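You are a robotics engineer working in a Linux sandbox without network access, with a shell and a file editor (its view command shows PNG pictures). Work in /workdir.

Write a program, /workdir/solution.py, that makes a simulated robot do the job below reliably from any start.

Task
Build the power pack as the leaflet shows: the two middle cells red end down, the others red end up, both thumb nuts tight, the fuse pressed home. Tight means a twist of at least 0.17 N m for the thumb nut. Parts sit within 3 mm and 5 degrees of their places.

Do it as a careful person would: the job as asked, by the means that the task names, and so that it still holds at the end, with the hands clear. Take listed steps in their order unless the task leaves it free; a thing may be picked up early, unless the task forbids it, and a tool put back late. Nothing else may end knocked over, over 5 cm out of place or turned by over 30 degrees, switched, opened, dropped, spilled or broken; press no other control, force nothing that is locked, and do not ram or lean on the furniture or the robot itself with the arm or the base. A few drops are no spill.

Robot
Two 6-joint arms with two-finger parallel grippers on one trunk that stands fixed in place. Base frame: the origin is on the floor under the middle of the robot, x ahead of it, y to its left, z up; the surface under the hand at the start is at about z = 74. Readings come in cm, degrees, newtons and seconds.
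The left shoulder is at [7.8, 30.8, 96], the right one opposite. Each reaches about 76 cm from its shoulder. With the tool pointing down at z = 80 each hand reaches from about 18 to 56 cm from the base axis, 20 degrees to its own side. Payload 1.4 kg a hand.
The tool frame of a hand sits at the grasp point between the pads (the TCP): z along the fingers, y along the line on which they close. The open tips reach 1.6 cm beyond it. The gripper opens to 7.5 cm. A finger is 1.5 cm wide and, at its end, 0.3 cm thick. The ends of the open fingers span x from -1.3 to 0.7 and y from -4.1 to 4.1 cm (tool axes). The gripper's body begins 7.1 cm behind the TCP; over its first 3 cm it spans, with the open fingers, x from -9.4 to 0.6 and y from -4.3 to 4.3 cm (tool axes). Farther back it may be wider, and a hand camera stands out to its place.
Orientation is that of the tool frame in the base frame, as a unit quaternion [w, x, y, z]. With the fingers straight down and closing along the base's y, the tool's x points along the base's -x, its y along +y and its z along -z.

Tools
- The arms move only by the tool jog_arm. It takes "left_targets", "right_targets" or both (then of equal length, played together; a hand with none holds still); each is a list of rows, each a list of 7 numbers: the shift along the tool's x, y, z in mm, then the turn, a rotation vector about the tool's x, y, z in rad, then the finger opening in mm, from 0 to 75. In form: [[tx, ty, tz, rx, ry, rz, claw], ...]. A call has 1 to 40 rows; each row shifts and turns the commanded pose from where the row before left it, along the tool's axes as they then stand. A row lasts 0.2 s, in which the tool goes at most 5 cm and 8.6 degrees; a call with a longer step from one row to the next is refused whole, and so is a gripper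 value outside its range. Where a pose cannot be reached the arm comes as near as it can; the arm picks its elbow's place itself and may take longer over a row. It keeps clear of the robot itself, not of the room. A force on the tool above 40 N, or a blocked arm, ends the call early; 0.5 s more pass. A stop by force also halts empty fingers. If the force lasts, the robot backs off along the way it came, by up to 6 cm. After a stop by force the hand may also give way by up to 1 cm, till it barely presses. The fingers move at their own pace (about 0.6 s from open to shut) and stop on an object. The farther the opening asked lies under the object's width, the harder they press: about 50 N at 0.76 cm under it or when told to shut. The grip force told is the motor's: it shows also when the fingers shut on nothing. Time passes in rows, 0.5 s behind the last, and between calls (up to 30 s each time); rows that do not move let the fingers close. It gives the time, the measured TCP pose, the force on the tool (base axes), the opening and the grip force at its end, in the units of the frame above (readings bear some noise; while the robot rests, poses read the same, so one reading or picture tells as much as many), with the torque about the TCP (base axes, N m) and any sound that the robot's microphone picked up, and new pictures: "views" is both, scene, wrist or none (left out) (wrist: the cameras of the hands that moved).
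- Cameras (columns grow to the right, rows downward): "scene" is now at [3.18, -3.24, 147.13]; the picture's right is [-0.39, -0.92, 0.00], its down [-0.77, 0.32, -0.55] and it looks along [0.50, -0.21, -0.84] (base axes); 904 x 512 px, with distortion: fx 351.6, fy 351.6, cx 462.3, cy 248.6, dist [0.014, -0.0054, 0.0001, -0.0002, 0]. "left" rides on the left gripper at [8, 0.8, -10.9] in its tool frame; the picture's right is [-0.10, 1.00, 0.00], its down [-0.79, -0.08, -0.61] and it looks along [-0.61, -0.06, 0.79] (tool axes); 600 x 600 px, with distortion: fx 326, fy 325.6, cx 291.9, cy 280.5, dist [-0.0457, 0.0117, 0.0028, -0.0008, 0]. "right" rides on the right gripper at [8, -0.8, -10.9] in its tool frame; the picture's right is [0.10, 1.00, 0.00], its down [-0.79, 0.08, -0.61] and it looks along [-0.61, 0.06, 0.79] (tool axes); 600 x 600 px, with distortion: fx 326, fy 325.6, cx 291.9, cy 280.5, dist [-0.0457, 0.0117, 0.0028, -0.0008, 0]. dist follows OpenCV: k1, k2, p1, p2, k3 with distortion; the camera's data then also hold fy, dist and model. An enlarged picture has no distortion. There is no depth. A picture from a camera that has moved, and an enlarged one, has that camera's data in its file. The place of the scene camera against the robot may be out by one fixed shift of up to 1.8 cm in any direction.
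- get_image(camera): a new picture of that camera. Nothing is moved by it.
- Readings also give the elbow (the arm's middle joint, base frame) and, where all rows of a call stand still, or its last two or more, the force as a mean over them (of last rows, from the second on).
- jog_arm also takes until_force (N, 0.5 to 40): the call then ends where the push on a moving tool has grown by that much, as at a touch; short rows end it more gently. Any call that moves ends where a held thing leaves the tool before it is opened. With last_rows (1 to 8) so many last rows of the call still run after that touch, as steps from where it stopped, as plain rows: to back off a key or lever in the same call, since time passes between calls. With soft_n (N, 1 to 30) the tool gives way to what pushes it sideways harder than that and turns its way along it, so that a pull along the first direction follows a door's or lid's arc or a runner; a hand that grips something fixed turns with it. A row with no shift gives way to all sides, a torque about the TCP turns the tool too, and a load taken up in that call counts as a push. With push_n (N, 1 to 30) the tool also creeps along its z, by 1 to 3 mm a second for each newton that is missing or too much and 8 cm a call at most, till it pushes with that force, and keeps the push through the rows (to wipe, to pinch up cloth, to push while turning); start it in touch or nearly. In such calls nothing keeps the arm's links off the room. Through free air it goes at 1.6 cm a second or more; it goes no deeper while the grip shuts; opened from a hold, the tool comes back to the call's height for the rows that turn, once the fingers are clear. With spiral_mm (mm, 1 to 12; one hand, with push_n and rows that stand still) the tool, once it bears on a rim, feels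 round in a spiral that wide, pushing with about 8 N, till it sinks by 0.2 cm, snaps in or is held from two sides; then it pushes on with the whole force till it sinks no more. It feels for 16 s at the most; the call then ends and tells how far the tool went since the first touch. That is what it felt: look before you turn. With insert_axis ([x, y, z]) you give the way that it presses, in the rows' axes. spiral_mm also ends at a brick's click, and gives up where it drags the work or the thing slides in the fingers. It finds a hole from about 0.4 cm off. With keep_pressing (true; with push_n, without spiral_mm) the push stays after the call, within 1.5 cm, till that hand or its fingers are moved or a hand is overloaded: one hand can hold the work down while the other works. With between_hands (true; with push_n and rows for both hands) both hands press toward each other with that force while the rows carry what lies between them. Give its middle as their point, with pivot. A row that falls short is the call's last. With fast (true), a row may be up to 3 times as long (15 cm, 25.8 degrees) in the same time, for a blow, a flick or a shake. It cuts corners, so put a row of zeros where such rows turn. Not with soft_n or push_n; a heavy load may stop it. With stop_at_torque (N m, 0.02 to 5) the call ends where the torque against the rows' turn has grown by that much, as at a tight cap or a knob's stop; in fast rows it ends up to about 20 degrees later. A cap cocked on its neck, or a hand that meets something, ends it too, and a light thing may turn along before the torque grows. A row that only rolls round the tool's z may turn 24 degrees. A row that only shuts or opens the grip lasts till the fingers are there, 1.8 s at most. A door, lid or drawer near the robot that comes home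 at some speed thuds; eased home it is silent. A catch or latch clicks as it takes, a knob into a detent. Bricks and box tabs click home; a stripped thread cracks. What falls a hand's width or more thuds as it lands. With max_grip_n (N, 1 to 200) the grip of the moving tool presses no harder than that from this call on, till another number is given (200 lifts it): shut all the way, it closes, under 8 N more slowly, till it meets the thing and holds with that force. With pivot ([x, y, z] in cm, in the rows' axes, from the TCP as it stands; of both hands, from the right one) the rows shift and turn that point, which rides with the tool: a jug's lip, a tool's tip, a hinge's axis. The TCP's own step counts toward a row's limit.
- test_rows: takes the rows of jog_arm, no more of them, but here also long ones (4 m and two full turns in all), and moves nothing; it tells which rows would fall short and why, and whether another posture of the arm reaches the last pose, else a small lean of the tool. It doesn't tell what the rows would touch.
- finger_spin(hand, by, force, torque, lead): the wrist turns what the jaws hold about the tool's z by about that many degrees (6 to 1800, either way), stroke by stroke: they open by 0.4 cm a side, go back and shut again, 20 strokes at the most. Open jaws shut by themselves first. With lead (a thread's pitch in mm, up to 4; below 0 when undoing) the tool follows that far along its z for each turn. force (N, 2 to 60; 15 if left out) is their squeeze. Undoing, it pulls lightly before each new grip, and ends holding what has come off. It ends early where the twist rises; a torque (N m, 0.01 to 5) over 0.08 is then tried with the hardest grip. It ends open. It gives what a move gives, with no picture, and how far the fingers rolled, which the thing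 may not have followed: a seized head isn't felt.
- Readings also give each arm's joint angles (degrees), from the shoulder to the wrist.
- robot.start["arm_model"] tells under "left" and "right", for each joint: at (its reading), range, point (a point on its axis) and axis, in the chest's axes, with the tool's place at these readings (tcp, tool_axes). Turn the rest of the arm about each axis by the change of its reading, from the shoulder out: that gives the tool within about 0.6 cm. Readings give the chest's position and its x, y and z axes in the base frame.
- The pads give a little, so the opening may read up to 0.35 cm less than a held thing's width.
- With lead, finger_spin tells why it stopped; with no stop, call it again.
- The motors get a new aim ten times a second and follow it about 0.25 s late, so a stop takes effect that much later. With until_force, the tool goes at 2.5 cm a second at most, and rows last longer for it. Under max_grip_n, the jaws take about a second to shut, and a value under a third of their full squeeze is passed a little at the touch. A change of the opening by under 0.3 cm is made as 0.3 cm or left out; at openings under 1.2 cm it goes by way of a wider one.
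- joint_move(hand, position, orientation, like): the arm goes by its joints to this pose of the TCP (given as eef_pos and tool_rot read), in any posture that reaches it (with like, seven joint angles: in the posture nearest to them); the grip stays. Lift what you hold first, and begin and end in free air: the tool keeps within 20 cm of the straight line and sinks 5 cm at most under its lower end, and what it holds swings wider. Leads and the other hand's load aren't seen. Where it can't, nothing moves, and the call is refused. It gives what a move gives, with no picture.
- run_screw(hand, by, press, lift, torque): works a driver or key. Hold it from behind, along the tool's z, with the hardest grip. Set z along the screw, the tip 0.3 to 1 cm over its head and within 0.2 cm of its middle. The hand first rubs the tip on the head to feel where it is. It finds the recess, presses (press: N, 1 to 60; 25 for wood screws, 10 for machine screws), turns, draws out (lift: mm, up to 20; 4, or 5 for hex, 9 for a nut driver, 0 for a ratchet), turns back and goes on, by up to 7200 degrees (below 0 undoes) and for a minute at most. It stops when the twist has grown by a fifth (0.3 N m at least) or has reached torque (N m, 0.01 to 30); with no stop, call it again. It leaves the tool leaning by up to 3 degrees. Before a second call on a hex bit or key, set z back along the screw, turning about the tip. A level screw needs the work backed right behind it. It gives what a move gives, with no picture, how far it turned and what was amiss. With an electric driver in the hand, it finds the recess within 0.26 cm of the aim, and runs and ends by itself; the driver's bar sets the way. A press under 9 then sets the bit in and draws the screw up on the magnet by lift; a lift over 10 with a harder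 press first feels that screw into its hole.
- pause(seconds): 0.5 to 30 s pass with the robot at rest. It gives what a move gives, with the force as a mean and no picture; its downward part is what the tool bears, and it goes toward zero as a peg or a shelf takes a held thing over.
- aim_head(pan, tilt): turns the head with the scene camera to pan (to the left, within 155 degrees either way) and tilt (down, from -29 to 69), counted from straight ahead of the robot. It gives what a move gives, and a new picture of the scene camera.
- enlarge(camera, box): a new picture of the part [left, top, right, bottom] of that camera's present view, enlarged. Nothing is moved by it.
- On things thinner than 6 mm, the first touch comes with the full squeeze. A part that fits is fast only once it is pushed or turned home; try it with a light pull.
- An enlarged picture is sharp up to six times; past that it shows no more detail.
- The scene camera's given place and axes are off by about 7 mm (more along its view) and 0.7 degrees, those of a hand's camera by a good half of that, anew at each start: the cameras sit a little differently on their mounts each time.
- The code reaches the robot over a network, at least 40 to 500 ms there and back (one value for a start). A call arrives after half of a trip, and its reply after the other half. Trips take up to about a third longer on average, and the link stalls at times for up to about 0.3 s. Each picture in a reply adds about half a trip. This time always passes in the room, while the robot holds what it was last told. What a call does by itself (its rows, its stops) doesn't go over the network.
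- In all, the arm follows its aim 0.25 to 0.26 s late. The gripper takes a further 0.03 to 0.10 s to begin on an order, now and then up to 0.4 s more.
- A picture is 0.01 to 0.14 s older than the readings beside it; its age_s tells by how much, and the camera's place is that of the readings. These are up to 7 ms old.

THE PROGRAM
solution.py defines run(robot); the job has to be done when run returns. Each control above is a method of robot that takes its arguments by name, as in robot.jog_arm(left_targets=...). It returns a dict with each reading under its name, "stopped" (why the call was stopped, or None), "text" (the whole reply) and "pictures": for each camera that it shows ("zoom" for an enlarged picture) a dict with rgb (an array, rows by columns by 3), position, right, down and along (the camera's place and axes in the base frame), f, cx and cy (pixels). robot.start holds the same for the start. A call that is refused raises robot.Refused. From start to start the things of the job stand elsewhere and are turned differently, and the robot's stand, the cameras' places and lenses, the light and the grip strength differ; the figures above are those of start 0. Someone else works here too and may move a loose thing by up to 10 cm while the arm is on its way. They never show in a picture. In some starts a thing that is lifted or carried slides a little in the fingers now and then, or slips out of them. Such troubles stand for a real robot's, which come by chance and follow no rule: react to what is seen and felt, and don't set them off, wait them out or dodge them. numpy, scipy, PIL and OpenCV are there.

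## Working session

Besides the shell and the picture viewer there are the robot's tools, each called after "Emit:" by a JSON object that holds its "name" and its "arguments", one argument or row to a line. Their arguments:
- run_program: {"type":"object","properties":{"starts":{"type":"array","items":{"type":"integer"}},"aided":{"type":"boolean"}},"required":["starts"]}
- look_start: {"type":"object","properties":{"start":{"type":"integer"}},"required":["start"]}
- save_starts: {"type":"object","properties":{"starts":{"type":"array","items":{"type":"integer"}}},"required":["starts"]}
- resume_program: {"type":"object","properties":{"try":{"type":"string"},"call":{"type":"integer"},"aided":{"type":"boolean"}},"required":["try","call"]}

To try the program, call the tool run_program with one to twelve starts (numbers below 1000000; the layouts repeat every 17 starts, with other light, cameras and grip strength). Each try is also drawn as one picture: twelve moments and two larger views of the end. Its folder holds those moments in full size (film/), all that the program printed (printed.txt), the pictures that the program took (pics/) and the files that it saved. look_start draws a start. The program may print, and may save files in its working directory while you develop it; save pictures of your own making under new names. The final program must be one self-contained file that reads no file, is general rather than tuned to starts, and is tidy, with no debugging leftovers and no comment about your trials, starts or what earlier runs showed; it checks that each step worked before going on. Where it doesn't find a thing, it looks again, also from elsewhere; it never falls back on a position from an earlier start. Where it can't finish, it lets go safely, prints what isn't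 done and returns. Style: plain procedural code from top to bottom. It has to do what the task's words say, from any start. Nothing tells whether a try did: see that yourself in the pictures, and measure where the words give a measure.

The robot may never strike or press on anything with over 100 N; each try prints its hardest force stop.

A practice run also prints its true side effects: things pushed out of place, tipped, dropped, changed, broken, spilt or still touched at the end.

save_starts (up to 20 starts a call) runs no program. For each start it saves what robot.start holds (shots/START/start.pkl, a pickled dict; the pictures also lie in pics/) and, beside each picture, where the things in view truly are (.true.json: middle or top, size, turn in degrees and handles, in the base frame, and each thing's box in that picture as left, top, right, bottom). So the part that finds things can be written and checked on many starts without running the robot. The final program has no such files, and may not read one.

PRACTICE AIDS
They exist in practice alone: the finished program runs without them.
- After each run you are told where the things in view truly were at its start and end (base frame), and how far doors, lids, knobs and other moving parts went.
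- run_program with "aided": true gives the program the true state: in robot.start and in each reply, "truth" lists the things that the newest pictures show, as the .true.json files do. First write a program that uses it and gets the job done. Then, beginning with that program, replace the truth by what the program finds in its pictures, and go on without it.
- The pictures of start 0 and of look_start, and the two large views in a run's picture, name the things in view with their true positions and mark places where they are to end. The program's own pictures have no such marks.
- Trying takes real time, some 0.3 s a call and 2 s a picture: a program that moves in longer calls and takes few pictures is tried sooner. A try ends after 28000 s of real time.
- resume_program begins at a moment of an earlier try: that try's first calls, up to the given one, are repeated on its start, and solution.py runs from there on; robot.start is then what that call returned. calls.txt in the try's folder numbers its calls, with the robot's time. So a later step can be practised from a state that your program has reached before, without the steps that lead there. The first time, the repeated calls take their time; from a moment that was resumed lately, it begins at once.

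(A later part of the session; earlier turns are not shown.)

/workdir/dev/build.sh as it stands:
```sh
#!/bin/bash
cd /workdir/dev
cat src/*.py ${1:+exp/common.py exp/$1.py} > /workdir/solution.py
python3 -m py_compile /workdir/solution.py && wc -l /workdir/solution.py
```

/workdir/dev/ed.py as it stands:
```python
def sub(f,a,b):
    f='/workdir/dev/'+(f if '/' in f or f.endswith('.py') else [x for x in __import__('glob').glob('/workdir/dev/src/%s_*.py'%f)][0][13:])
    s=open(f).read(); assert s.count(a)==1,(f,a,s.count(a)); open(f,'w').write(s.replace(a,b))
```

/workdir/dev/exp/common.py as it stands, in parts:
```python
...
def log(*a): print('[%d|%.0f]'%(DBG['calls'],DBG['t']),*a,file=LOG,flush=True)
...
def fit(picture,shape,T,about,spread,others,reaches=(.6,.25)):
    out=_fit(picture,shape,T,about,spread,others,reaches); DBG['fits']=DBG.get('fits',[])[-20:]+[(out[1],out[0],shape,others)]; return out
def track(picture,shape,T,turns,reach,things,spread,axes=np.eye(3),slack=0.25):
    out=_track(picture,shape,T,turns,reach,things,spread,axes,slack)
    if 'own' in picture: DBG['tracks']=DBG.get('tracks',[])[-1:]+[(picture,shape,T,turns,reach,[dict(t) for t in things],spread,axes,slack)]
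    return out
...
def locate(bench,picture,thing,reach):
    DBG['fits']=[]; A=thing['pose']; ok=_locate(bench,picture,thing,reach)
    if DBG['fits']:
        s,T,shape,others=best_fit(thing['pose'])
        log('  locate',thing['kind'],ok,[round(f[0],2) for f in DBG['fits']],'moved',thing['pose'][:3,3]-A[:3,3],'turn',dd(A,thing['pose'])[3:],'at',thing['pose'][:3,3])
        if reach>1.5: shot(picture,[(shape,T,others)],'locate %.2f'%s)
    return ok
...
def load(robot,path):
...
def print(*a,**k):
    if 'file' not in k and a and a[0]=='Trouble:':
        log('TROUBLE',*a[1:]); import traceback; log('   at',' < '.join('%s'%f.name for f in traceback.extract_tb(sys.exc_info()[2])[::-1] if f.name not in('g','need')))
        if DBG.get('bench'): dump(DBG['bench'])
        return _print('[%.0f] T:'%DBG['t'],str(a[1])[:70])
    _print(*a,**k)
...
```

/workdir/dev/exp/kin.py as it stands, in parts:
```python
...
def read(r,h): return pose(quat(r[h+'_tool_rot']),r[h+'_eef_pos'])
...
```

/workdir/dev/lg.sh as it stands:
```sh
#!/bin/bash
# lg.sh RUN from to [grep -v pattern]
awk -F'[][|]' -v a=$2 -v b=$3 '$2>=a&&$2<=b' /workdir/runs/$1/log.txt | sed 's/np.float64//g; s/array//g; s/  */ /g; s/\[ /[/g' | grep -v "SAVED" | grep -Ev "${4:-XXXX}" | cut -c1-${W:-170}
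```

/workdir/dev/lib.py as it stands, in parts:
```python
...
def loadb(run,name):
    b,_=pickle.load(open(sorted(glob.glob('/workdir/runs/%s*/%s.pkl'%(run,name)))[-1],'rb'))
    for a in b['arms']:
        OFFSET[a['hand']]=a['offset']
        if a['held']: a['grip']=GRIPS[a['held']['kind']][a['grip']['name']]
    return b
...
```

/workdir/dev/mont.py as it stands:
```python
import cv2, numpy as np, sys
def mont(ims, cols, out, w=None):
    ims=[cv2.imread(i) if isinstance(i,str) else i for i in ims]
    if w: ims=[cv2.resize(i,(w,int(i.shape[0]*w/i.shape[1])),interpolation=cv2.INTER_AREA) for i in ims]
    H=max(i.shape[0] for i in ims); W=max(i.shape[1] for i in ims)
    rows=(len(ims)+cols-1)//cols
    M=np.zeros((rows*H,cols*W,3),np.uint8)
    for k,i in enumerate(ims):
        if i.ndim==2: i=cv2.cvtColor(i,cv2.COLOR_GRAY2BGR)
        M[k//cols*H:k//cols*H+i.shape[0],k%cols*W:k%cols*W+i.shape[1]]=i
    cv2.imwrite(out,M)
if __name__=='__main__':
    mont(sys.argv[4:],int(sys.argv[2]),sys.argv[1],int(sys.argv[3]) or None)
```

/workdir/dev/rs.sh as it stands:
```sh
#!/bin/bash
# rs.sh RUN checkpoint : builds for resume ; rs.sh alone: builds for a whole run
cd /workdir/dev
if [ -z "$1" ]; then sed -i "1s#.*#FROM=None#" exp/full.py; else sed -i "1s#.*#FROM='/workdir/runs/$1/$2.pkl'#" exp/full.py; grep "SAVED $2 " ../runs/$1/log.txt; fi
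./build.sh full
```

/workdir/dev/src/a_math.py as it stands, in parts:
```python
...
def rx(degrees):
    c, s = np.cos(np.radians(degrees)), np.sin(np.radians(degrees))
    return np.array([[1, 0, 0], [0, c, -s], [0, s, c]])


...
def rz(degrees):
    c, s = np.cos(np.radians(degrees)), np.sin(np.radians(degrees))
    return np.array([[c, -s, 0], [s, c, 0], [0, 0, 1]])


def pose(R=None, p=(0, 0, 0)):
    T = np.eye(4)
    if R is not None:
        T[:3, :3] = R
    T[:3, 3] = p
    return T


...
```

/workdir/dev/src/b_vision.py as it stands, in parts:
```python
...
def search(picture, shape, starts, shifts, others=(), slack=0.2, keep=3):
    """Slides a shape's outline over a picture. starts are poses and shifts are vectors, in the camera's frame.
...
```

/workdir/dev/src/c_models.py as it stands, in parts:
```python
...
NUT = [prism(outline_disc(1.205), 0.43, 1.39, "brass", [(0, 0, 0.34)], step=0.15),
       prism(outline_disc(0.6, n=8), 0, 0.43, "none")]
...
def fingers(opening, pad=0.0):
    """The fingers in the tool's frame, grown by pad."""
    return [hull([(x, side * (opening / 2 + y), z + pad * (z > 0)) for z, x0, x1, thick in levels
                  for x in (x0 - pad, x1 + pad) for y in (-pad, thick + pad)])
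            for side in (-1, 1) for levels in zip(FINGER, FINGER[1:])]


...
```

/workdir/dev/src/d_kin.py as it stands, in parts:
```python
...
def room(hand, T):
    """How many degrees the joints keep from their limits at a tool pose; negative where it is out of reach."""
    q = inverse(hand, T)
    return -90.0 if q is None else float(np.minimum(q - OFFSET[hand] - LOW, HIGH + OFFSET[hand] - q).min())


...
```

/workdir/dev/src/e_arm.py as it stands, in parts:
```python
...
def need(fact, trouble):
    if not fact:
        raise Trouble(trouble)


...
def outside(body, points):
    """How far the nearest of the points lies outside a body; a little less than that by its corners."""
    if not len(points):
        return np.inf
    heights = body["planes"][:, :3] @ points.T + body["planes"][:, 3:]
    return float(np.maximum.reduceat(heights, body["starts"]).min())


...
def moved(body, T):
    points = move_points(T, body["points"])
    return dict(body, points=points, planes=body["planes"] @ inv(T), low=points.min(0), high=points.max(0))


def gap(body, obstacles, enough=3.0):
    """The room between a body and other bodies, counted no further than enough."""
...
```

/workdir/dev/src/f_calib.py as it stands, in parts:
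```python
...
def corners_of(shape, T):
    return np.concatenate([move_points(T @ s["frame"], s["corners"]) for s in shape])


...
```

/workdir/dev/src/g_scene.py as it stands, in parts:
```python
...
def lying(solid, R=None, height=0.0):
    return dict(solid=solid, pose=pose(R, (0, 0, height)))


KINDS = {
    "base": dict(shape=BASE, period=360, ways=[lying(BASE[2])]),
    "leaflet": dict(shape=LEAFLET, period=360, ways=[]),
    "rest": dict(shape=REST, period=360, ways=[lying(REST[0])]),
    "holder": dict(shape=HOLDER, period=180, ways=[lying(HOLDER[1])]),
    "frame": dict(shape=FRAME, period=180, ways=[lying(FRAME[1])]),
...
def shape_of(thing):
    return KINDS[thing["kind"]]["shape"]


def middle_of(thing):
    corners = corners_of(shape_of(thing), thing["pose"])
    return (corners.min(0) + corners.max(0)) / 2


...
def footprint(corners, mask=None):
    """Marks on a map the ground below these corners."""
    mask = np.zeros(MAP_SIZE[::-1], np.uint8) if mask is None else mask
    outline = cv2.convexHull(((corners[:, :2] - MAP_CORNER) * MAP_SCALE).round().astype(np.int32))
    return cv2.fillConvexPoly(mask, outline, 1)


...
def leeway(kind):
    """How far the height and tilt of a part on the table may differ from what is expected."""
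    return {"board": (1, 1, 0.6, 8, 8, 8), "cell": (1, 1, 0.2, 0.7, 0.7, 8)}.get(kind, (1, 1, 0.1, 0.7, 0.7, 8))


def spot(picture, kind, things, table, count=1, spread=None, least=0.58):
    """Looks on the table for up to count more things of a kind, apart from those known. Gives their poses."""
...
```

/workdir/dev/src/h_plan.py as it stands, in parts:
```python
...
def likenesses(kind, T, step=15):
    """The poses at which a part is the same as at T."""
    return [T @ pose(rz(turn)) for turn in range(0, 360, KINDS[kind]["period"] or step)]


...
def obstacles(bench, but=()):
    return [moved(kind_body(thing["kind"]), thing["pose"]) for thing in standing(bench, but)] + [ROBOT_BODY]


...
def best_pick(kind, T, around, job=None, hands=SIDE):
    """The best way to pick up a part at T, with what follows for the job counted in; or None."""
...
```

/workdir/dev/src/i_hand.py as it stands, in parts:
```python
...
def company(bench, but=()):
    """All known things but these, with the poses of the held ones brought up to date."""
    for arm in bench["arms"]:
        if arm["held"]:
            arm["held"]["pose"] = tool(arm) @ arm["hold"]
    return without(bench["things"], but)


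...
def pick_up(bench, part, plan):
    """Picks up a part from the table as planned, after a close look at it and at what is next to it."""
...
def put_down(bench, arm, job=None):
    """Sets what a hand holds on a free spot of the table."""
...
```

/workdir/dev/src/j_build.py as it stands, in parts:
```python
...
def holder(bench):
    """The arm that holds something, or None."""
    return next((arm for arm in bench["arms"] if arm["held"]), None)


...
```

```bash
cd /workdir/dev; cat > st.sh <<'E'
#!/bin/bash
# st.sh RUNPREFIX : a short summary for each try
for d in /workdir/runs/$1*; do l=$d/log.txt; echo "$(basename $d): enters $(grep -c ENTER $l) trims $(grep -c ' trim' $l) renew $(grep -c renew_aim $l) drag $(grep -c '> drag' $l) tamp $(grep -c '> tamp' $l) putdown $(grep -c '> put_down' $l) fails: $(grep 'ENTER' $l | grep False | grep -v fuse | awk '{print $3 $4}' | uniq -c | tr -s ' \n' ' ') fuse $(grep -c 'ENTER fuse' $l) snd $(grep SOUND $l | awk '{print $3}' | tr '\n' ' ')"; grep "TROUBLE\|STOP" $l | cut -c1-120; done
E
chmod +x st.sh; ./st.sh 043
```

```text
043_start43: enters 15 trims 24 renew 27 drag 0 tamp 0 putdown 1 fails:  1 thumbnut  fuse 1 snd snap 
043_start48: enters 24 trims 27 renew 34 drag 3 tamp 0 putdown 1 fails:  1 thumbnut  fuse 1 snd snap 
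[448|1002] TROUBLE there is no room for the fingers round the nut
[461|1026] TROUBLE the nut is not where it was
[590|1353] TROUBLE there is no room for the fingers round the fuse
043_start49: enters 19 trims 29 renew 44 drag 1 tamp 0 putdown 5 fails:  2 outercell 1 thumbnut  fuse 1 snd snap 
[189|428] TROUBLE there is no room for the fingers round the cell
[264|556] TROUBLE there is no room for the fingers round the cell
043_start56: enters 14 trims 29 renew 29 drag 0 tamp 0 putdown 3 fails:  1 board[0  fuse 1 snd snap 
```

```bash
cd /workdir/dev; W=150 ./lg.sh 043_start49 180 190 'renew'; W=150 ./lg.sh 043_start49 258 265 renew; echo; grep -A3 '> drag' ../runs/043_start4[89]/log.txt | grep -v renew | sed 's/.*log.txt.//; s/np.float64//g; s/  */ /g' | cut -c1-150;  W=150 ./lg.sh 043_start48 440 500 'renew|swing|locate (rest|holder)|pack score|hold|trim'
```

```text
[181|414] hold cell score [0.81, 0.89] change [-0.05 -0.01 0.08 0.49 0.29 -0. ] vs grip [-0.24 -0.07 0.07 -0.13 -0.3 -0.01] w 1.71
[181|414] pack score [0.91] change [0. 0. -0. 0.02 -0.17 0.05]
[182|417] ENTER outer cell 1 [0 0] True [-0.11 -0.2 0.75 -0.01 0.22 0.24] [-2.5, 1.9, 0.9]
[183|419] SINK True [-0.16 -0.06 -0.22 -0.16 0.42 -0.02] [-2.8, 2.8, -1.4]
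[186|423] pack score [0.89] change [-0.1 -0.07 0.02 -0.02 0.22 -0.09]
[186|423] SEAT cell [0.05 0.02 -0.27] tilt 2.2 [0.89, 0.94]
[186|423] == seat_part outer cell 2
[186|423] > pick_up cell left
[189|428] locate cell True [0.86] moved [0.03 0.1 0.06] turn [1.64 -0.4 0.1 ] at [54.49 12.99 74.26]
[189|428] locate cell True [0.82, 0.36] moved [-0. 0.05 0.03] turn [-0.43 1.76 -0.1 ] at [55.87 17.37 74.22]
[189|428] TROUBLE there is no room for the fingers round the cell
[189|428] at pick_up < fetch < place_part < seat_part < persist
[189|428] > clear_hands
[258|546] SINK True [0.03 -0.04 -0.18 -0.27 -0.07 0.01] [-1.7, 1.0, 0.1]
[261|550] pack score [0.75] change [-0.03 -0.04 0.04 -0.09 -0.01 -0.05]
[261|550] SEAT cell [0.01 0.04 -0.29] tilt 1.6 [0.75, 0.89]
[261|550] == seat_part outer cell 4
[261|550] > pick_up cell left
[264|556] locate cell True [0.86] moved [0.45 0.23 -0.4 ] turn [1.56 0.48 2.89] at [64.26 13.65 73.81]
[264|556] TROUBLE there is no room for the fingers round the cell
[264|556] at pick_up < fetch < place_part < seat_part < persist
[264|556] > clear_hands

[436|971] > drag nut
[439|986] locate nut True [0.94] moved [-0.12 -0.05 0.21] turn [-0.38 0.28 -0.58] at [21.16 -3.53 74.2 ]
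[446|998] locate nut True [0.58] moved [-1.15 -1.02 0.13] turn [-0.38 -0.97 11.84] at [21.83 -3.5 74.33]
[446|998] > pick_up nut right
--
[459|1014] > drag nut
[461|1026] locate nut False [0.34, 0.35] moved [0. 0. 0.] turn [0. 0. 0.] at [21.85 -3.55 74.37]
[461|1026] TROUBLE the nut is not where it was
[461|1026] at find_again < drag < fetch < place_part < seat_part < persist
--
[601|1364] > drag fuse
[603|1372] locate fuse True [0.98] moved [-1. 0.24 0.22] turn [-0.63 -0.57 -0.58] at [ 21.5 -31.42 74.73]
[610|1385] locate fuse True [0.99] moved [ 0.84 -0.67 -0.07] turn [ 0.04 -3.6 -0.01] at [ 27.19 -34.89 74.66]
[610|1385] > pick_up fuse right
--
[633|1393] > drag fuse
[637|1404] locate fuse True [0.99] moved [-0.24 -0.22 0.37] turn [ 4.71 2.08 -0.06] at [ 52.64 -12.5 74.84]
[644|1416] locate fuse True [0.98] moved [ 0.17 0.21 -0.38] turn [-2.9 0.33 -0.13] at [ 53.86 -14.1 74.46]
[446|998] locate nut True [0.58] moved [-1.15 -1.02 0.13] turn [-0.38 -0.97 11.84] at [21.83 -3.5 74.33]
[446|998] > pick_up nut right
[448|1002] locate nut True [0.63] moved [0.02 -0.05 0.04] turn [-0.92 -1.13 3.18] at [21.85 -3.55 74.37]
[448|1002] TROUBLE there is no room for the fingers round the nut
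[448|1002] at pick_up < fetch < place_part < seat_part < persist
[448|1002] > clear_hands
[454|1013] > survey
[459|1014] locate fuse True [0.94] moved [0.02 -0.03 -0.07] turn [-0.48 -0.13 -0.08] at [22.52 -31.71 74.37]
[459|1014] locate nut True [0.59] moved [0.17 0. 0.13] turn [0.3 -0.24 10.87] at [22.01 -3.55 74.5 ]
[459|1014] found [] missing []
[459|1014] > drag nut
[461|1026] locate nut False [0.34, 0.35] moved [0. 0. 0.] turn [0. 0. 0.] at [21.85 -3.55 74.37]
[461|1026] TROUBLE the nut is not where it was
[461|1026] at find_again < drag < fetch < place_part < seat_part < persist
[461|1026] > clear_hands
[467|1038] > survey
[472|1039] locate fuse True [0.93] moved [0.02 -0.03 -0.06] turn [-0.41 -0.12 -0.13] at [22.53 -31.71 74.37]
[472|1039] found [('nut', [22.0, -3.6, 74.7])] missing []
[472|1039] > pick_up nut right
[475|1048] locate nut True [0.66] moved [-0.12 -0.04 0.42] turn [-0.15 -1.26 2.58] at [21.9 -3.59 74.44]
[478|1054] grasp right nut lean -20 miss [-0.1 -0.02 -0.2 -0. -0.33 0.07] w 2.35 q [63. 52. 88. 59. 4. -9.]
[480|1056] > put_down right nut
[486|1068] > pick_up nut right
[488|1071] locate nut True [0.94] moved [-0.29 -0.28 -0.02] turn [0.57 0.36 0.23] at [23.48 -16.63 74.16]
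[491|1077] grasp right nut lean 0 miss [-0.08 -0.08 -0.01 0.16 -0.36 0.06] w 2.28 q [46. 20. 139. 21. -0. -45.]
```

```bash
cd /workdir/dev; cat show.py; ls ../runs/043_start48/d*_4[3-7]*.jpg | xargs -n1 basename | tr '\n' ' '; python3 show.py 043_start48 'd*_4[346][1-9].jpg'
```

```text
import sys,glob,cv2
sys.path.insert(0,'/workdir/dev')
from mont import mont
run=sorted(glob.glob('/workdir/runs/*%s*'%sys.argv[1]))[-1]
fs=[]
for a in sys.argv[2:]:
    if a.isdigit(): fs+=glob.glob(run+'/d%03d_*.jpg'%int(a))
    elif '-' in a and a.replace('-','').isdigit(): 
        x,y=map(int,a.split('-')); fs+=[f for k in range(x,y+1) for f in glob.glob(run+'/d%03d_*.jpg'%k)]
    else: fs+=sorted(glob.glob(run+'/'+a))
print([f.split('/')[-1] for f in fs])
n=len(fs); cols=1 if n==1 else 2 if n<=4 else 3 if n<=9 else 4
mont([cv2.imread(f) for f in fs],cols,'/workdir/dev/a.png',{1:800,2:560,3:430,4:350}[cols])
d094_435.jpg d095_439.jpg d096_446.jpg d097_448.jpg d098_459.jpg d099_461.jpg d100_472.jpg d101_475.jpg ['d094_435.jpg', 'd095_439.jpg', 'd096_446.jpg', 'd097_448.jpg', 'd099_461.jpg']
```

View /workdir/dev/a.png

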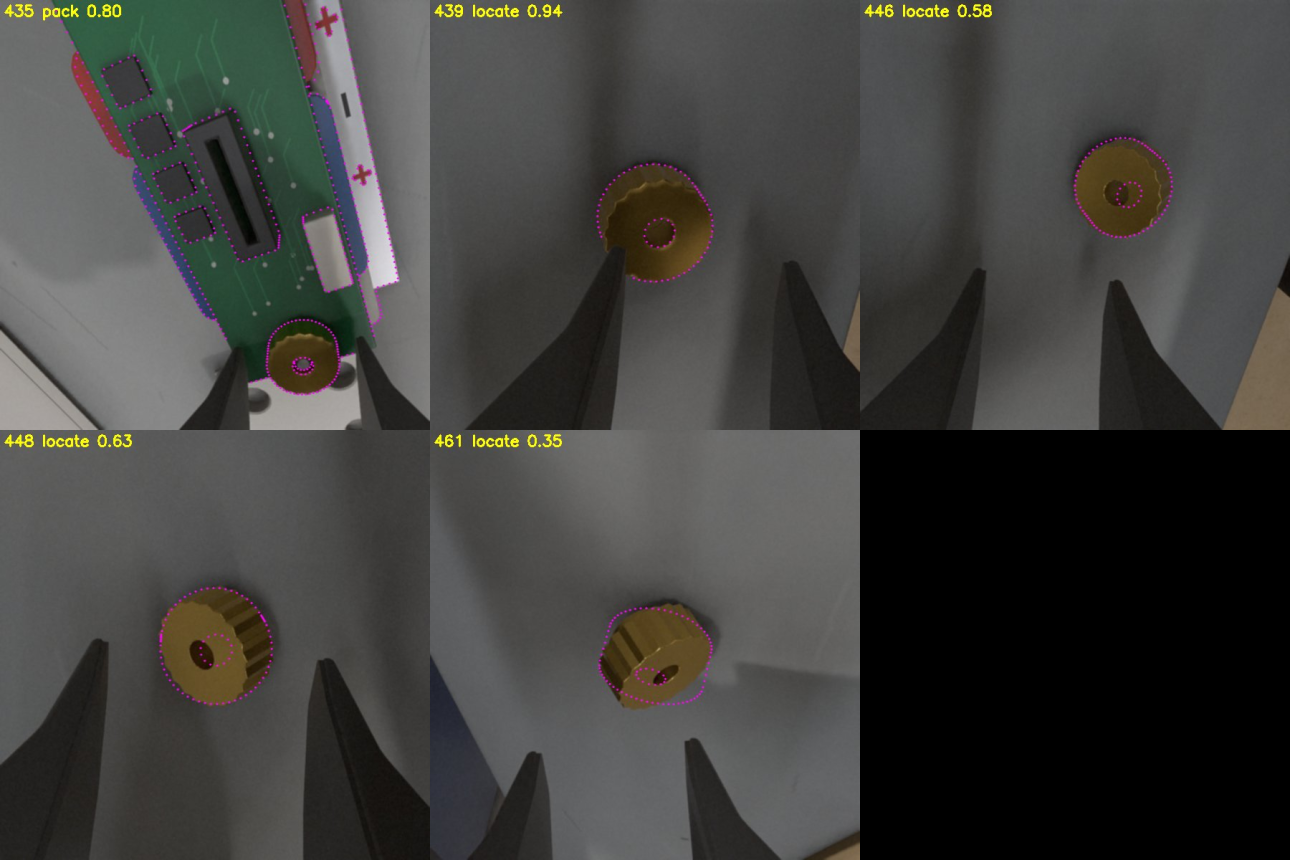

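```bash
cd /workdir/dev; python3 - <<'E'
import re,glob,collections,numpy as np
D=collections.defaultdict(list)
for f in glob.glob('/workdir/runs/04[03]*/log.txt')+glob.glob('/workdir/runs/034*/log.txt'):
    L=open(f).read().split('\n'); mode=None
    for l in L:
        if '> survey' in l: mode='head'
        if '> pick_up' in l or '> drag' in l: mode='first'
        m=re.search(r'locate (.*?) (True|False) \[(.*?)\]',l)
        if m:
            s=max(float(x) for x in re.findall(r'[\d.]+',m.group(3).replace('np.float64','')))
            D[(mode,m.group(1))].append(s)
            if mode=='first': mode='near'
        m=re.search(r'hold (.*?) score \[(.*?)\]',l)
        if m: D[('hold',m.group(1))].append(max(float(x) for x in re.findall(r'[\d.]+',m.group(2).replace('np.float64',''))))
for k in sorted(D): v=np.sort(D[k]); print(k,len(v),v[:6],np.median(v))
E
```

```text
('first', 'board') 19 [0.85 0.88 0.89 0.9  0.91 0.91] 0.92
('first', 'cell') 79 [0.7  0.7  0.73 0.74 0.74 0.75] 0.89
('first', 'frame') 15 [1. 1. 1. 1. 1. 1.] 1.0
('first', 'fuse') 15 [0.85 0.88 0.92 0.93 0.93 0.93] 0.95
('first', 'narrow cap') 13 [0.06 0.62 0.96 0.97 0.98 0.98] 0.99
('first', 'nut') 37 [0.   0.35 0.63 0.66 0.74 0.84] 0.94
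('first', 'wide cap') 13 [0.8  0.98 0.98 0.98 0.99 0.99] 0.99
('head', 'board') 15 [0.19 0.86 0.86 0.89 0.89 0.89] 0.89
('head', 'cell') 61 [0.83 0.88 0.88 0.89 0.89 0.89] 0.92
('head', 'frame') 16 [0.98 0.98 0.98 1.   1.   1.  ] 1.0
('head', 'fuse') 51 [0.79 0.79 0.8  0.8  0.8  0.8 ] 0.89
('head', 'holder') 52 [0.2  0.26 0.97 0.98 0.99 0.99] 1.0
('head', 'narrow cap') 16 [0.92 0.93 0.94 0.99 0.99 0.99] 0.99
('head', 'nut') 55 [0.59 0.73 0.73 0.74 0.75 0.77] 0.93
('head', 'rest') 52 [0.83 0.88 0.89 0.89 0.89 0.89] 0.91
('head', 'wide cap') 16 [0.88 0.88 0.89 0.89 0.89 0.89] 0.925
('hold', 'board') 76 [0.82 0.82 0.82 0.82 0.82 0.83] 0.93
('hold', 'cell') 260 [0.69 0.69 0.7  0.71 0.71 0.71] 0.92
('hold', 'frame') 60 [0.61 0.64 0.64 0.65 0.69 0.74] 0.83
('hold', 'fuse') 75 [0.75 0.82 0.84 0.85 0.89 0.9 ] 0.97
('hold', 'narrow cap') 52 [0.64 0.64 0.66 0.66 0.66 0.67] 0.98
('hold', 'nut') 228 [0.64 0.64 0.66 0.66 0.66 0.67] 0.895
('hold', 'wide cap') 60 [0.79 0.8  0.82 0.86 0.86 0.93] 0.98
('near', 'board') 2 [0.12 0.98] 0.55
('near', 'cell') 17 [0.   0.49 0.69 0.7  0.72 0.74] 0.82
('near', 'fuse') 4 [0.9  0.91 0.98 0.99] 0.9450000000000001
('near', 'holder') 1 [0.98] 0.98
('near', 'nut') 5 [0.   0.58 0.94 0.97 0.99] 0.94
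('near', 'rest') 16 [0.   0.   0.67 0.71 0.73 0.82] 0.855
```

```bash
cd /workdir/dev; python3 - <<'E'
from ed import sub
sub('g','ways=[lying(NUT[0])]),','ways=[lying(NUT[0]), lying(NUT[0], rx(35), 0.35), lying(NUT[0], rz(45) @ rx(35), 0.35)]),')
sub('i','''    kind = thing["kind"]
    turns = (0, -7, 7) if KINDS[kind]["period"] or thing["pose"][2, 2] ** 2 < 0.5 else (0,)
    T, score = track(picture, shape_of(thing), thing["pose"], turns, reach, company(bench, [thing]),
                     np.maximum(leeway(kind), (1, 1, 0.3, 1.2, 1.2, 1)), slack=0.2)
    if score > 0.55:
        thing["pose"] = T
    return score > 0.55
''','''    kind, rest = thing["kind"], company(bench, [thing])
    turns = (0, -7, 7) if KINDS[kind]["period"] or thing["pose"][2, 2] ** 2 < 0.9 else (0,)
    T, score = track(picture, shape_of(thing), thing["pose"], turns, reach, rest,
                     np.maximum(leeway(kind), (1, 1, 0.3, 1.2, 1.2, 1)), slack=0.2)
    found = [T] * (score > 0.55)
    if kind == "nut" and 0.3 < score < 0.8:  # it may have tipped onto its rim
        found += spot(picture, kind, rest, footprint(corners_of(NUT, T)), least=max(score + 0.12, 0.7))
    thing["pose"] = found[-1] if found else thing["pose"]
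    return bool(found)
''')
sub('i','''    need(fresh, "there is no room for the fingers round the %s" % kind)
''','''    if not fresh:
        grip["doubt"] += 0.6
        return None
''')
sub('i','''    """Picks up a part from the table as planned, after a close look at it and at what is next to it."""''',
'''    """Picks up a part as planned, after a close look at it and at what is next to it.

    Gives the arm, or None if the look shows that there is no room for the fingers."""''')
sub('h','''    options = []
    for A in likenesses(kind, T):
        up = A[:3, :3] @ grip["up"]
        if up[2] > 0.75 and room(hand, A @ grip["tool"]) > 2:''','''    options, least_margin, least_space = [], *((3, 0.15) if near is None else (0, 0.02))
    for A in likenesses(kind, T):
        up = A[:3, :3] @ grip["up"]
        if up[2] > 0.75 and room(hand, A @ grip["tool"]) > least_margin:''')
sub('h','if margin > 2 and change < 0.7 else []','if margin > least_margin and change < 0.7 else []')
sub('h','if space > 0.1 and gap(moved(body, pose(p=rise * up)), around, 1.0) > 0.1:','if space > least_space and gap(moved(body, pose(p=rise * up)), around, 1.0) > least_space:')
sub('h','''    Gives its cost, the part's pose that fits the grip, and the tool's pose."""''','''    Gives its cost, the part's pose that fits the grip, and the tool's pose. Near a pose already chosen, less room will do."""''')
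sub('l','''        put_down(bench, pick_up(bench, part, plan), job)
''','''        if pick_up(bench, part, plan):
            put_down(bench, holder(bench), job)
''')
sub('j','easing = cost > 2.3 and kind != "cell"','easing = cost > (4 if kind in ("nut", "board") else 2.3) and kind != "cell"')
sub('j','    for _ in range(8):\n        way','    for _ in range(10):\n        way')
E
cat > an39.py <<'E'
from lib import *
b=loadb('043_start48','t461')
for n in (448,461):
    pic,shape,T,turns,reach,things,spread,axes,slack=pickle.load(open('/workdir/runs/043_start48/tracks%d.pkl'%n,'rb'))[-1]
    nut=dict(kind='nut',pose=T); bb=dict(b,things=things+[nut]); t=time.time()
    print(locate(bb,pic,nut,2.0),nut['pose'][:3,2:].T,time.time()-t, fit(pic,NUT,nut['pose'],nut['pose'],(1e-3,)*6,pic['own'],(.1,))[1])
    p=best_pick('nut',nut['pose'],obstacles(bb,[nut])); print(p and (p['hand'],p['grip']['lean'],p['cost']))
E
python3 an39.py
```

```text
True [[ 0.59  0.06  0.81]
 [21.29 -3.55 74.42]] 1.3696980476379395 0.8258407262293304
None
True [[ 0.59  0.03  0.8 ]
 [21.48 -3.75 74.5 ]] 2.149616241455078 0.7854149409435489
None
```

```bash
cd /workdir/dev; python3 - <<'E'
from ed import sub
sub('h','''    top = np.r_[middle_of(part)[:2], body["high"][2]]
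''','''    plumb = np.linspace(np.r_[middle_of(part)[:2], body["high"][2]], middle_of(part), 12)
    top = next((point for point in plumb if outside(body, point[None]) < 0.05), plumb[-1])
''')
E
export OMP_NUM_THREADS=1 OPENBLAS_NUM_THREADS=1; (timeout 300 python3 dry.py 9,14,68-70 > /tmp/d1.txt 2>&1 & timeout 300 python3 dry.py 15,71-73 > /tmp/d2.txt 2>&1; wait); cat /tmp/d1.txt /tmp/d2.txt | cut -c1-100; ./rs.sh
```

```text
9 The pack is built. cpu 17 (route 3) sim 896 room 14 20
14 The pack is built. cpu 20 (route 3) sim 896 room 15 20
68 The pack is built. cpu 29 (route 2) sim 956 room 13 24
69 The pack is built. cpu 20 (route 3) sim 940 room 13 23
70 The pack is built. cpu 30 (route 3) sim 923 room 13 23
15 The pack is built. cpu 37 (route 3) sim 1015 room 12  Rce0v Lnu0v Lnu0v Rba30 [36,-2,87 a0.5] Lce
    T1 x1 drag fuse
71 The pack is built. cpu 23 (route 3) sim 910 room 17 22
72 The pack is built. cpu 39 (route 3) sim 927 room 15 23
73 The pack is built. cpu 55 (route 3) sim 1075 room 17 29
2396 /workdir/solution.py
```

Emit:
{"name": "run_program", "arguments": {
  "starts": [52,53,57,58,59,61]
}}

```text
start 52: the program ran to its end; ended at 1352 s after 585 calls; force stops 0; side effects: none; picture: runs/044_start52/film.png
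truly, at the start (base frame, cm): pack base middle [50.5, -12.4, 78.9], turned -14.0 degrees; cell middle [58.9, 6.3, 77.2], turned 147.0 degrees; cell middle [49.9, 7.0, 77.6], turned -97.0 degrees; cell middle [49.3, 2.5, 77.6], turned -97.0 degrees; cell middle [45.1, 12.3, 77.6], turned -97.0 degrees; cell middle [44.6, 7.7, 77.6], turned -97.0 degrees; cell middle [31.4, -10.9, 77.2], turned -178.0 degrees; spacer frame middle [34.8, 5.8, 74.4], turned -90.0 degrees; wide contact cap middle [36.1, -18.6, 74.6], turned -31.0 degrees; narrow contact cap middle [48.3, -48.5, 74.6], turned -46.0 degrees; protection board middle [58.8, -37.6, 75.8], turned -176.0 degrees; thumb nut middle [32.5, -6.1, 74.7], turned -84.0 degrees; thumb nut middle [33.9, -33.0, 74.7], turned -160.0 degrees; fuse middle [37.7, -40.2, 74.4], turned 47.0 degrees; blue plug middle [33.1, 31.5, 74.6], turned -90.0 degrees; white plug middle [32.9, 27.0, 74.6], turned -90.0 degrees
truly, at the end (base frame, cm): pack base middle [41.6, -17.4, 78.9], turned -20.0 degrees; cell middle [43.5, -19.9, 78.5], turned -59.0 degrees; cell middle [44.6, -16.7, 78.5], turned -151.0 degrees; cell middle [38.4, -18.1, 78.5], turned -152.0 degrees; cell middle [42.2, -15.8, 78.5], turned -97.0 degrees; cell middle [41.0, -19.0, 78.5], turned 128.0 degrees; spacer frame middle [41.5, -17.5, 80.6], turned 160.0 degrees; wide contact cap middle [40.3, -17.0, 81.7], turned -20.0 degrees; narrow contact cap middle [44.1, -18.3, 81.7], turned -20.0 degrees; protection board middle [41.6, -17.5, 82.4], turned -20.0 degrees; thumb nut middle [46.8, -19.3, 83.3], turned 156.0 degrees; thumb nut middle [36.3, -15.5, 83.3], turned 95.0 degrees; fuse middle [41.6, -17.6, 84.3], turned 160.0 degrees; blue plug middle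 [33.1, 31.5, 74.6], turned -90.0 degrees; white plug middle [32.9, 27.0, 74.6], turned -90.0 degrees; purple plug middle [33.2, 22.5, 74.5], turned -90.0 degrees
[540] T: the narrow cap is not where it was
[1263] T: the fingers did not shut on the fuse
The pack is built.

start 53: the program ran to its end; ended at 1285 s after 539 calls; force stops 0; side effects: none; picture: runs/044_start53/film.png
truly, at the start (base frame, cm): pack base middle [44.8, -0.3, 78.9], turned 173.0 degrees; cell middle [40.3, 25.5, 77.2], turned -93.0 degrees; cell middle [46.0, 16.1, 77.6], turned -92.0 degrees; cell middle [45.8, 11.5, 77.6], turned -92.0 degrees; cell middle [40.8, 20.9, 77.6], turned -92.0 degrees; cell middle [40.6, 16.3, 77.6], turned -92.0 degrees; cell middle [25.6, -7.3, 77.2], turned 10.0 degrees; spacer frame middle [31.8, 15.4, 74.4], turned -80.0 degrees; wide contact cap middle [52.6, -19.4, 74.6], turned 66.0 degrees; narrow contact cap middle [30.1, -13.8, 74.6], turned -133.0 degrees; protection board middle [39.7, -24.0, 76.0], turned -176.0 degrees; thumb nut middle [29.0, -24.2, 74.7], turned -175.0 degrees; thumb nut middle [28.9, 3.9, 74.7], turned -148.0 degrees; fuse middle [23.8, -16.0, 74.4], turned 172.0 degrees; board rest middle [40.4, -18.1, 75.0], turned -86.0 degrees; cell holder middle [43.3, 16.2, 74.8], turned -92.0 degrees
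truly, at the end (base frame, cm): pack base middle [36.4, -0.7, 78.9], turned 149.0 degrees; cell middle [37.3, 0.6, 78.5], turned -18.0 degrees; cell middle [37.8, -3.6, 78.5], turned 8.0 degrees; cell middle [39.5, -0.7, 78.5], turned -151.0 degrees; cell middle [35.0, 2.0, 78.5], turned -110.0 degrees; cell middle [33.2, -0.8, 78.5], turned -130.0 degrees; cell middle [35.5, -2.2, 78.5], turned -165.0 degrees; spacer frame middle [36.4, -0.7, 80.6], turned -31.0 degrees; wide contact cap middle [37.5, -1.5, 81.7], turned -31.0 degrees; narrow contact cap middle [34.1, 0.6, 81.7], turned 149.0 degrees; protection board middle [36.5, -0.7, 82.4], turned 149.0 degrees; thumb nut middle [41.2, -3.6, 83.3], turned -150.0 degrees; thumb nut middle [31.6, 2.1, 83.3], turned 18.0 degrees; fuse middle [36.5, -0.7, 84.3], turned 149.0 degrees; blue plug middle [28.1, 41.5, 74.6], turned -90.0 degrees; white plug middle [27.9, 37.0, 74.6], turned -90.0 degrees
The pack is built.

start 57: the program ran to its end; ended at 1287 s after 549 calls; force stops 1, the hardest at 40 N; side effects: none; picture: runs/044_start57/film.png
truly, at the start (base frame, cm): pack base middle [50.5, -1.5, 78.9], turned -90.0 degrees; cell middle [59.9, 24.2, 77.2], turned 49.0 degrees; cell middle [54.9, 16.7, 77.6], turned -90.0 degrees; cell middle [59.3, -2.8, 77.2], turned 88.0 degrees; cell middle [47.3, 24.7, 77.2], turned -94.0 degrees; cell middle [49.5, 16.7, 77.6], turned -90.0 degrees; cell middle [34.6, -8.1, 77.2], turned -60.0 degrees; spacer frame middle [37.7, 16.3, 74.4], turned -115.0 degrees; wide contact cap middle [61.3, -9.6, 74.6], turned 108.0 degrees; narrow contact cap middle [35.8, -21.8, 74.6], turned 117.0 degrees; protection board middle [51.5, -19.0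, 76.2], turned -97.0 degrees; thumb nut middle [35.7, 1.8, 74.7], turned 167.0 degrees; thumb nut middle [40.4, 1.3, 74.7], turned -76.0 degrees; fuse middle [42.7, -22.0, 74.4], turned -153.0 degrees; blue plug middle [38.1, 41.5, 74.6], turned -90.0 degrees; white plug middle [37.9, 37.0, 74.6], turned -90.0 degrees
truly, at the end (base frame, cm): pack base middle [33.4, -5.5, 78.9], turned -88.0 degrees; cell middle [59.9, 24.2, 77.2], turned 49.0 degrees; cell middle [40.3, -40.8, 74.9], turned 156.0 degrees; cell middle [59.3, -2.8, 77.2], turned 88.0 degrees; cell middle [35.1, -5.5, 78.5], turned 148.0 degrees; cell middle [31.7, -5.6, 78.5], turned -167.0 degrees; cell middle [34.6, 23.8, 77.2], turned -172.0 degrees; spacer frame middle [37.7, 16.3, 74.4], turned -115.0 degrees; wide contact cap middle [61.3, -9.6, 74.6], turned 108.0 degrees; narrow contact cap middle [35.8, -21.8, 74.6], turned 117.0 degrees; protection board middle [51.5, -19.0, 76.2], turned -97.0 degrees; thumb nut middle [43.2, 13.2, 74.7], turned -36.0 degrees; thumb nut middle [44.4, -38.0, 74.7], turned -34.0 degrees; fuse middle [42.7, -22.0, 74.4], turned -153.0 degrees; blue plug middle [38.1, 41.5, 74.6], turned -90.0 degrees; white plug middle [37.9, 37.0, 74.6], turned -90.0 degrees
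[398] T: the right hand was stopped: stopped in row 9 (right hand): the held th
[599] T: the middle cell 2 does not go into its place
[770] T: the middle cell 2 does not go into its place
[943] T: the middle cell 2 does not go into its place
[984] T: the right hand was stopped: stopped in row 8 (right hand): the held th
[1178] T: the middle cell 2 does not go into its place
[1248] T: the left hand was stopped: stopped in row 11 (left hand): the force on
Not done: fit the middle cell 2, fit the outer cell 1, fit the outer cell 2, fit the outer cell 3, fit the outer cell 4, fit the spacer frame, fit the wide cap, fit the narrow cap, fit the board, fit the thumb nut 1, tighten the thumb nut 1, fit the thumb nut 2, tighten the thumb nut 2, fit the fuse

start 58: the program ran to its end; ended at 1313 s after 572 calls; force stops 0; side effects: none; picture: runs/044_start58/film.png
truly, at the start (base frame, cm): pack base middle [49.7, -0.4, 78.9], turned -82.0 degrees; cell middle [62.8, 22.2, 77.2], turned -151.0 degrees; cell middle [56.6, 17.1, 77.6], turned -86.0 degrees; cell middle [60.2, 6.7, 77.2], turned -150.0 degrees; cell middle [50.9, 21.4, 77.6], turned -86.0 degrees; cell middle [51.2, 16.8, 77.6], turned -86.0 degrees; cell middle [40.1, 0.1, 77.2], turned -159.0 degrees; spacer frame middle [41.0, 17.0, 74.4], turned -88.0 degrees; wide contact cap middle [39.7, -23.7, 74.6], turned -51.0 degrees; narrow contact cap middle [33.8, 10.0, 74.6], turned -9.0 degrees; protection board middle [58.7, -32.3, 75.4], turned -124.0 degrees; thumb nut middle [35.8, -10.3, 74.7], turned 106.0 degrees; thumb nut middle [36.6, -4.4, 74.7], turned -88.0 degrees; fuse middle [39.3, -15.7, 74.4], turned -76.0 degrees; blue plug middle [38.1, 41.5, 74.6], turned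 -90.0 degrees; white plug middle [37.9, 37.0, 74.6], turned -90.0 degrees
truly, at the end (base frame, cm): pack base middle [39.3, -7.6, 78.9], turned -83.0 degrees; cell middle [37.3, -5.1, 78.5], turned 174.0 degrees; cell middle [37.9, -10.4, 78.5], turned 144.0 degrees; cell middle [40.7, -4.7, 78.5], turned -159.0 degrees; cell middle [37.6, -7.8, 78.5], turned -89.0 degrees; spacer frame middle [39.3, -7.6, 80.6], turned -83.0 degrees; wide contact cap middle [39.1, -6.2, 81.7], turned 97.0 degrees; narrow contact cap middle [39.6, -10.3, 81.7], turned 97.0 degrees; protection board middle [39.3, -7.6, 82.4], turned -83.0 degrees; thumb nut middle [38.6, -2.0, 83.3], turned 58.0 degrees; thumb nut middle [40.0, -13.2, 83.3], turned -177.0 degrees; fuse middle [39.3, -7.7, 84.3], turned -83.0 degrees; blue plug middle [38.1, 41.5, 74.6], turned -90.0 degrees; white plug middle [37.9, 37.0, 74.6], turned -90.0 degrees; purple plug middle [38.2, 32.5, 74.5], turned -90.0 degrees; pink plug middle [38.2, 28.0, 74.5], turned -90.0 degrees
The pack is built.

start 59: the program ran to its end; ended at 1363 s after 605 calls; force stops 0; side effects: none; picture: runs/044_start59/film.png
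truly, at the start (base frame, cm): pack base middle [45.5, -1.5, 78.9], turned -90.0 degrees; cell middle [60.0, 15.3, 77.2], turned 19.0 degrees; cell middle [49.9, 16.7, 77.6], turned -90.0 degrees; cell middle [59.7, 7.5, 77.2], turned 151.0 degrees; cell middle [45.0, 26.3, 77.2], turned 175.0 degrees; cell middle [44.5, 16.7, 77.6], turned -90.0 degrees; cell middle [35.8, 0.8, 77.2], turned 41.0 degrees; spacer frame middle [34.3, 22.3, 74.4], turned 178.0 degrees; wide contact cap middle [56.1, -14.3, 74.6], turned -17.0 degrees; narrow contact cap middle [35.9, -24.0, 74.6], turned 45.0 degrees; protection board middle [55.3, -31.1, 75.4], turned -88.0 degrees; thumb nut middle [31.7, -13.9, 74.7], turned 46.0 degrees; thumb nut middle [32.9, -7.8, 74.7], turned 83.0 degrees; fuse middle [36.5, -34.6, 74.4], turned 116.0 degrees; blue plug middle [33.1, 41.5, 74.6], turned -90.0 degrees; white plug middle [32.9, 37.0, 74.6], turned -90.0 degrees
truly, at the end (base frame, cm): pack base middle [36.6, -4.0, 78.9], turned -133.0 degrees; cell middle [36.0, -7.0, 78.5], turned -77.0 degrees; cell middle [37.3, -0.8, 78.5], turned 149.0 degrees; cell middle [33.6, -4.8, 78.5], turned 42.0 degrees; cell middle [35.3, -2.8, 78.5], turned 37.0 degrees; cell middle [39.7, -3.1, 78.5], turned 139.0 degrees; cell middle [37.9, -5.2, 78.5], turned -169.0 degrees; spacer frame middle [36.6, -3.9, 80.6], turned 47.0 degrees; wide contact cap middle [37.6, -3.0, 81.7], turned 47.0 degrees; narrow contact cap middle [34.8, -6.0, 81.7], turned 47.0 degrees; protection board middle [36.6, -4.0, 82.4], turned -133.0 degrees; thumb nut middle [40.5, 0.1, 83.3], turned 10.0 degrees; thumb nut middle [32.8, -8.1, 83.3], turned 15.0 degrees; fuse middle [36.6, -4.0, 84.3], turned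 47.0 degrees; blue plug middle [33.1, 41.5, 74.6], turned -90.0 degrees; white plug middle [32.9, 37.0, 74.6], turned -90.0 degrees
[620] T: the board is not where it was
[720] T: the hand on the nut was stopped: it fell short
The pack is built.

start 61: the program ran to its end; ended at 1540 s after 613 calls; force stops 0; side effects: none; picture: runs/044_start61/film.png
truly, at the start (base frame, cm): pack base middle [56.0, 1.4, 78.9], turned 165.0 degrees; cell middle [64.7, 24.5, 77.2], turned -93.0 degrees; cell middle [53.6, 16.0, 77.6], turned -90.0 degrees; cell middle [53.6, 11.4, 77.6], turned -90.0 degrees; cell middle [40.7, 22.5, 77.2], turned 8.0 degrees; cell middle [48.2, 16.0, 77.6], turned -90.0 degrees; cell middle [43.5, -9.7, 77.2], turned 118.0 degrees; spacer frame middle [37.6, 12.7, 74.4], turned -105.0 degrees; wide contact cap middle [39.1, -16.8, 74.6], turned 149.0 degrees; narrow contact cap middle [42.2, -26.6, 74.6], turned -54.0 degrees; protection board middle [62.3, -18.2, 75.4], turned -89.0 degrees; thumb nut middle [42.3, -2.7, 74.7], turned -41.0 degrees; thumb nut middle [37.1, -0.8, 74.7], turned 178.0 degrees; fuse middle [34.0, -24.7, 74.4], turned -119.0 degrees; blue plug middle [38.1, 41.5, 74.6], turned -90.0 degrees; white plug middle [37.9, 37.0, 74.6], turned -90.0 degrees
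truly, at the end (base frame, cm): pack base middle [41.1, -13.4, 78.9], turned -130.0 degrees; cell middle [38.1, -14.4, 78.5], turned -33.0 degrees; cell middle [40.7, -16.6, 78.5], turned -17.0 degrees; cell middle [44.1, -12.4, 78.5], turned -90.0 degrees; cell middle [42.4, -14.4, 78.5], turned -74.0 degrees; cell middle [41.5, -10.2, 78.5], turned -172.0 degrees; cell middle [39.8, -12.4, 78.5], turned -94.0 degrees; spacer frame middle [41.1, -13.4, 80.6], turned -130.0 degrees; wide contact cap middle [42.0, -12.4, 81.7], turned -129.0 degrees; narrow contact cap middle [39.4, -15.5, 81.7], turned 50.0 degrees; protection board middle [41.2, -13.4, 82.4], turned -130.0 degrees; thumb nut middle [37.5, -17.7, 83.3], turned -176.0 degrees; thumb nut middle [44.7, -9.1, 83.3], turned 69.0 degrees; fuse middle [41.1, -13.4, 84.3], turned -129.0 degrees; blue plug middle [38.1, 41.5, 74.6], turned -90.0 degrees; white plug middle [37.9, 37.0, 74.6], turned -90.0 degrees
The pack is built.
```

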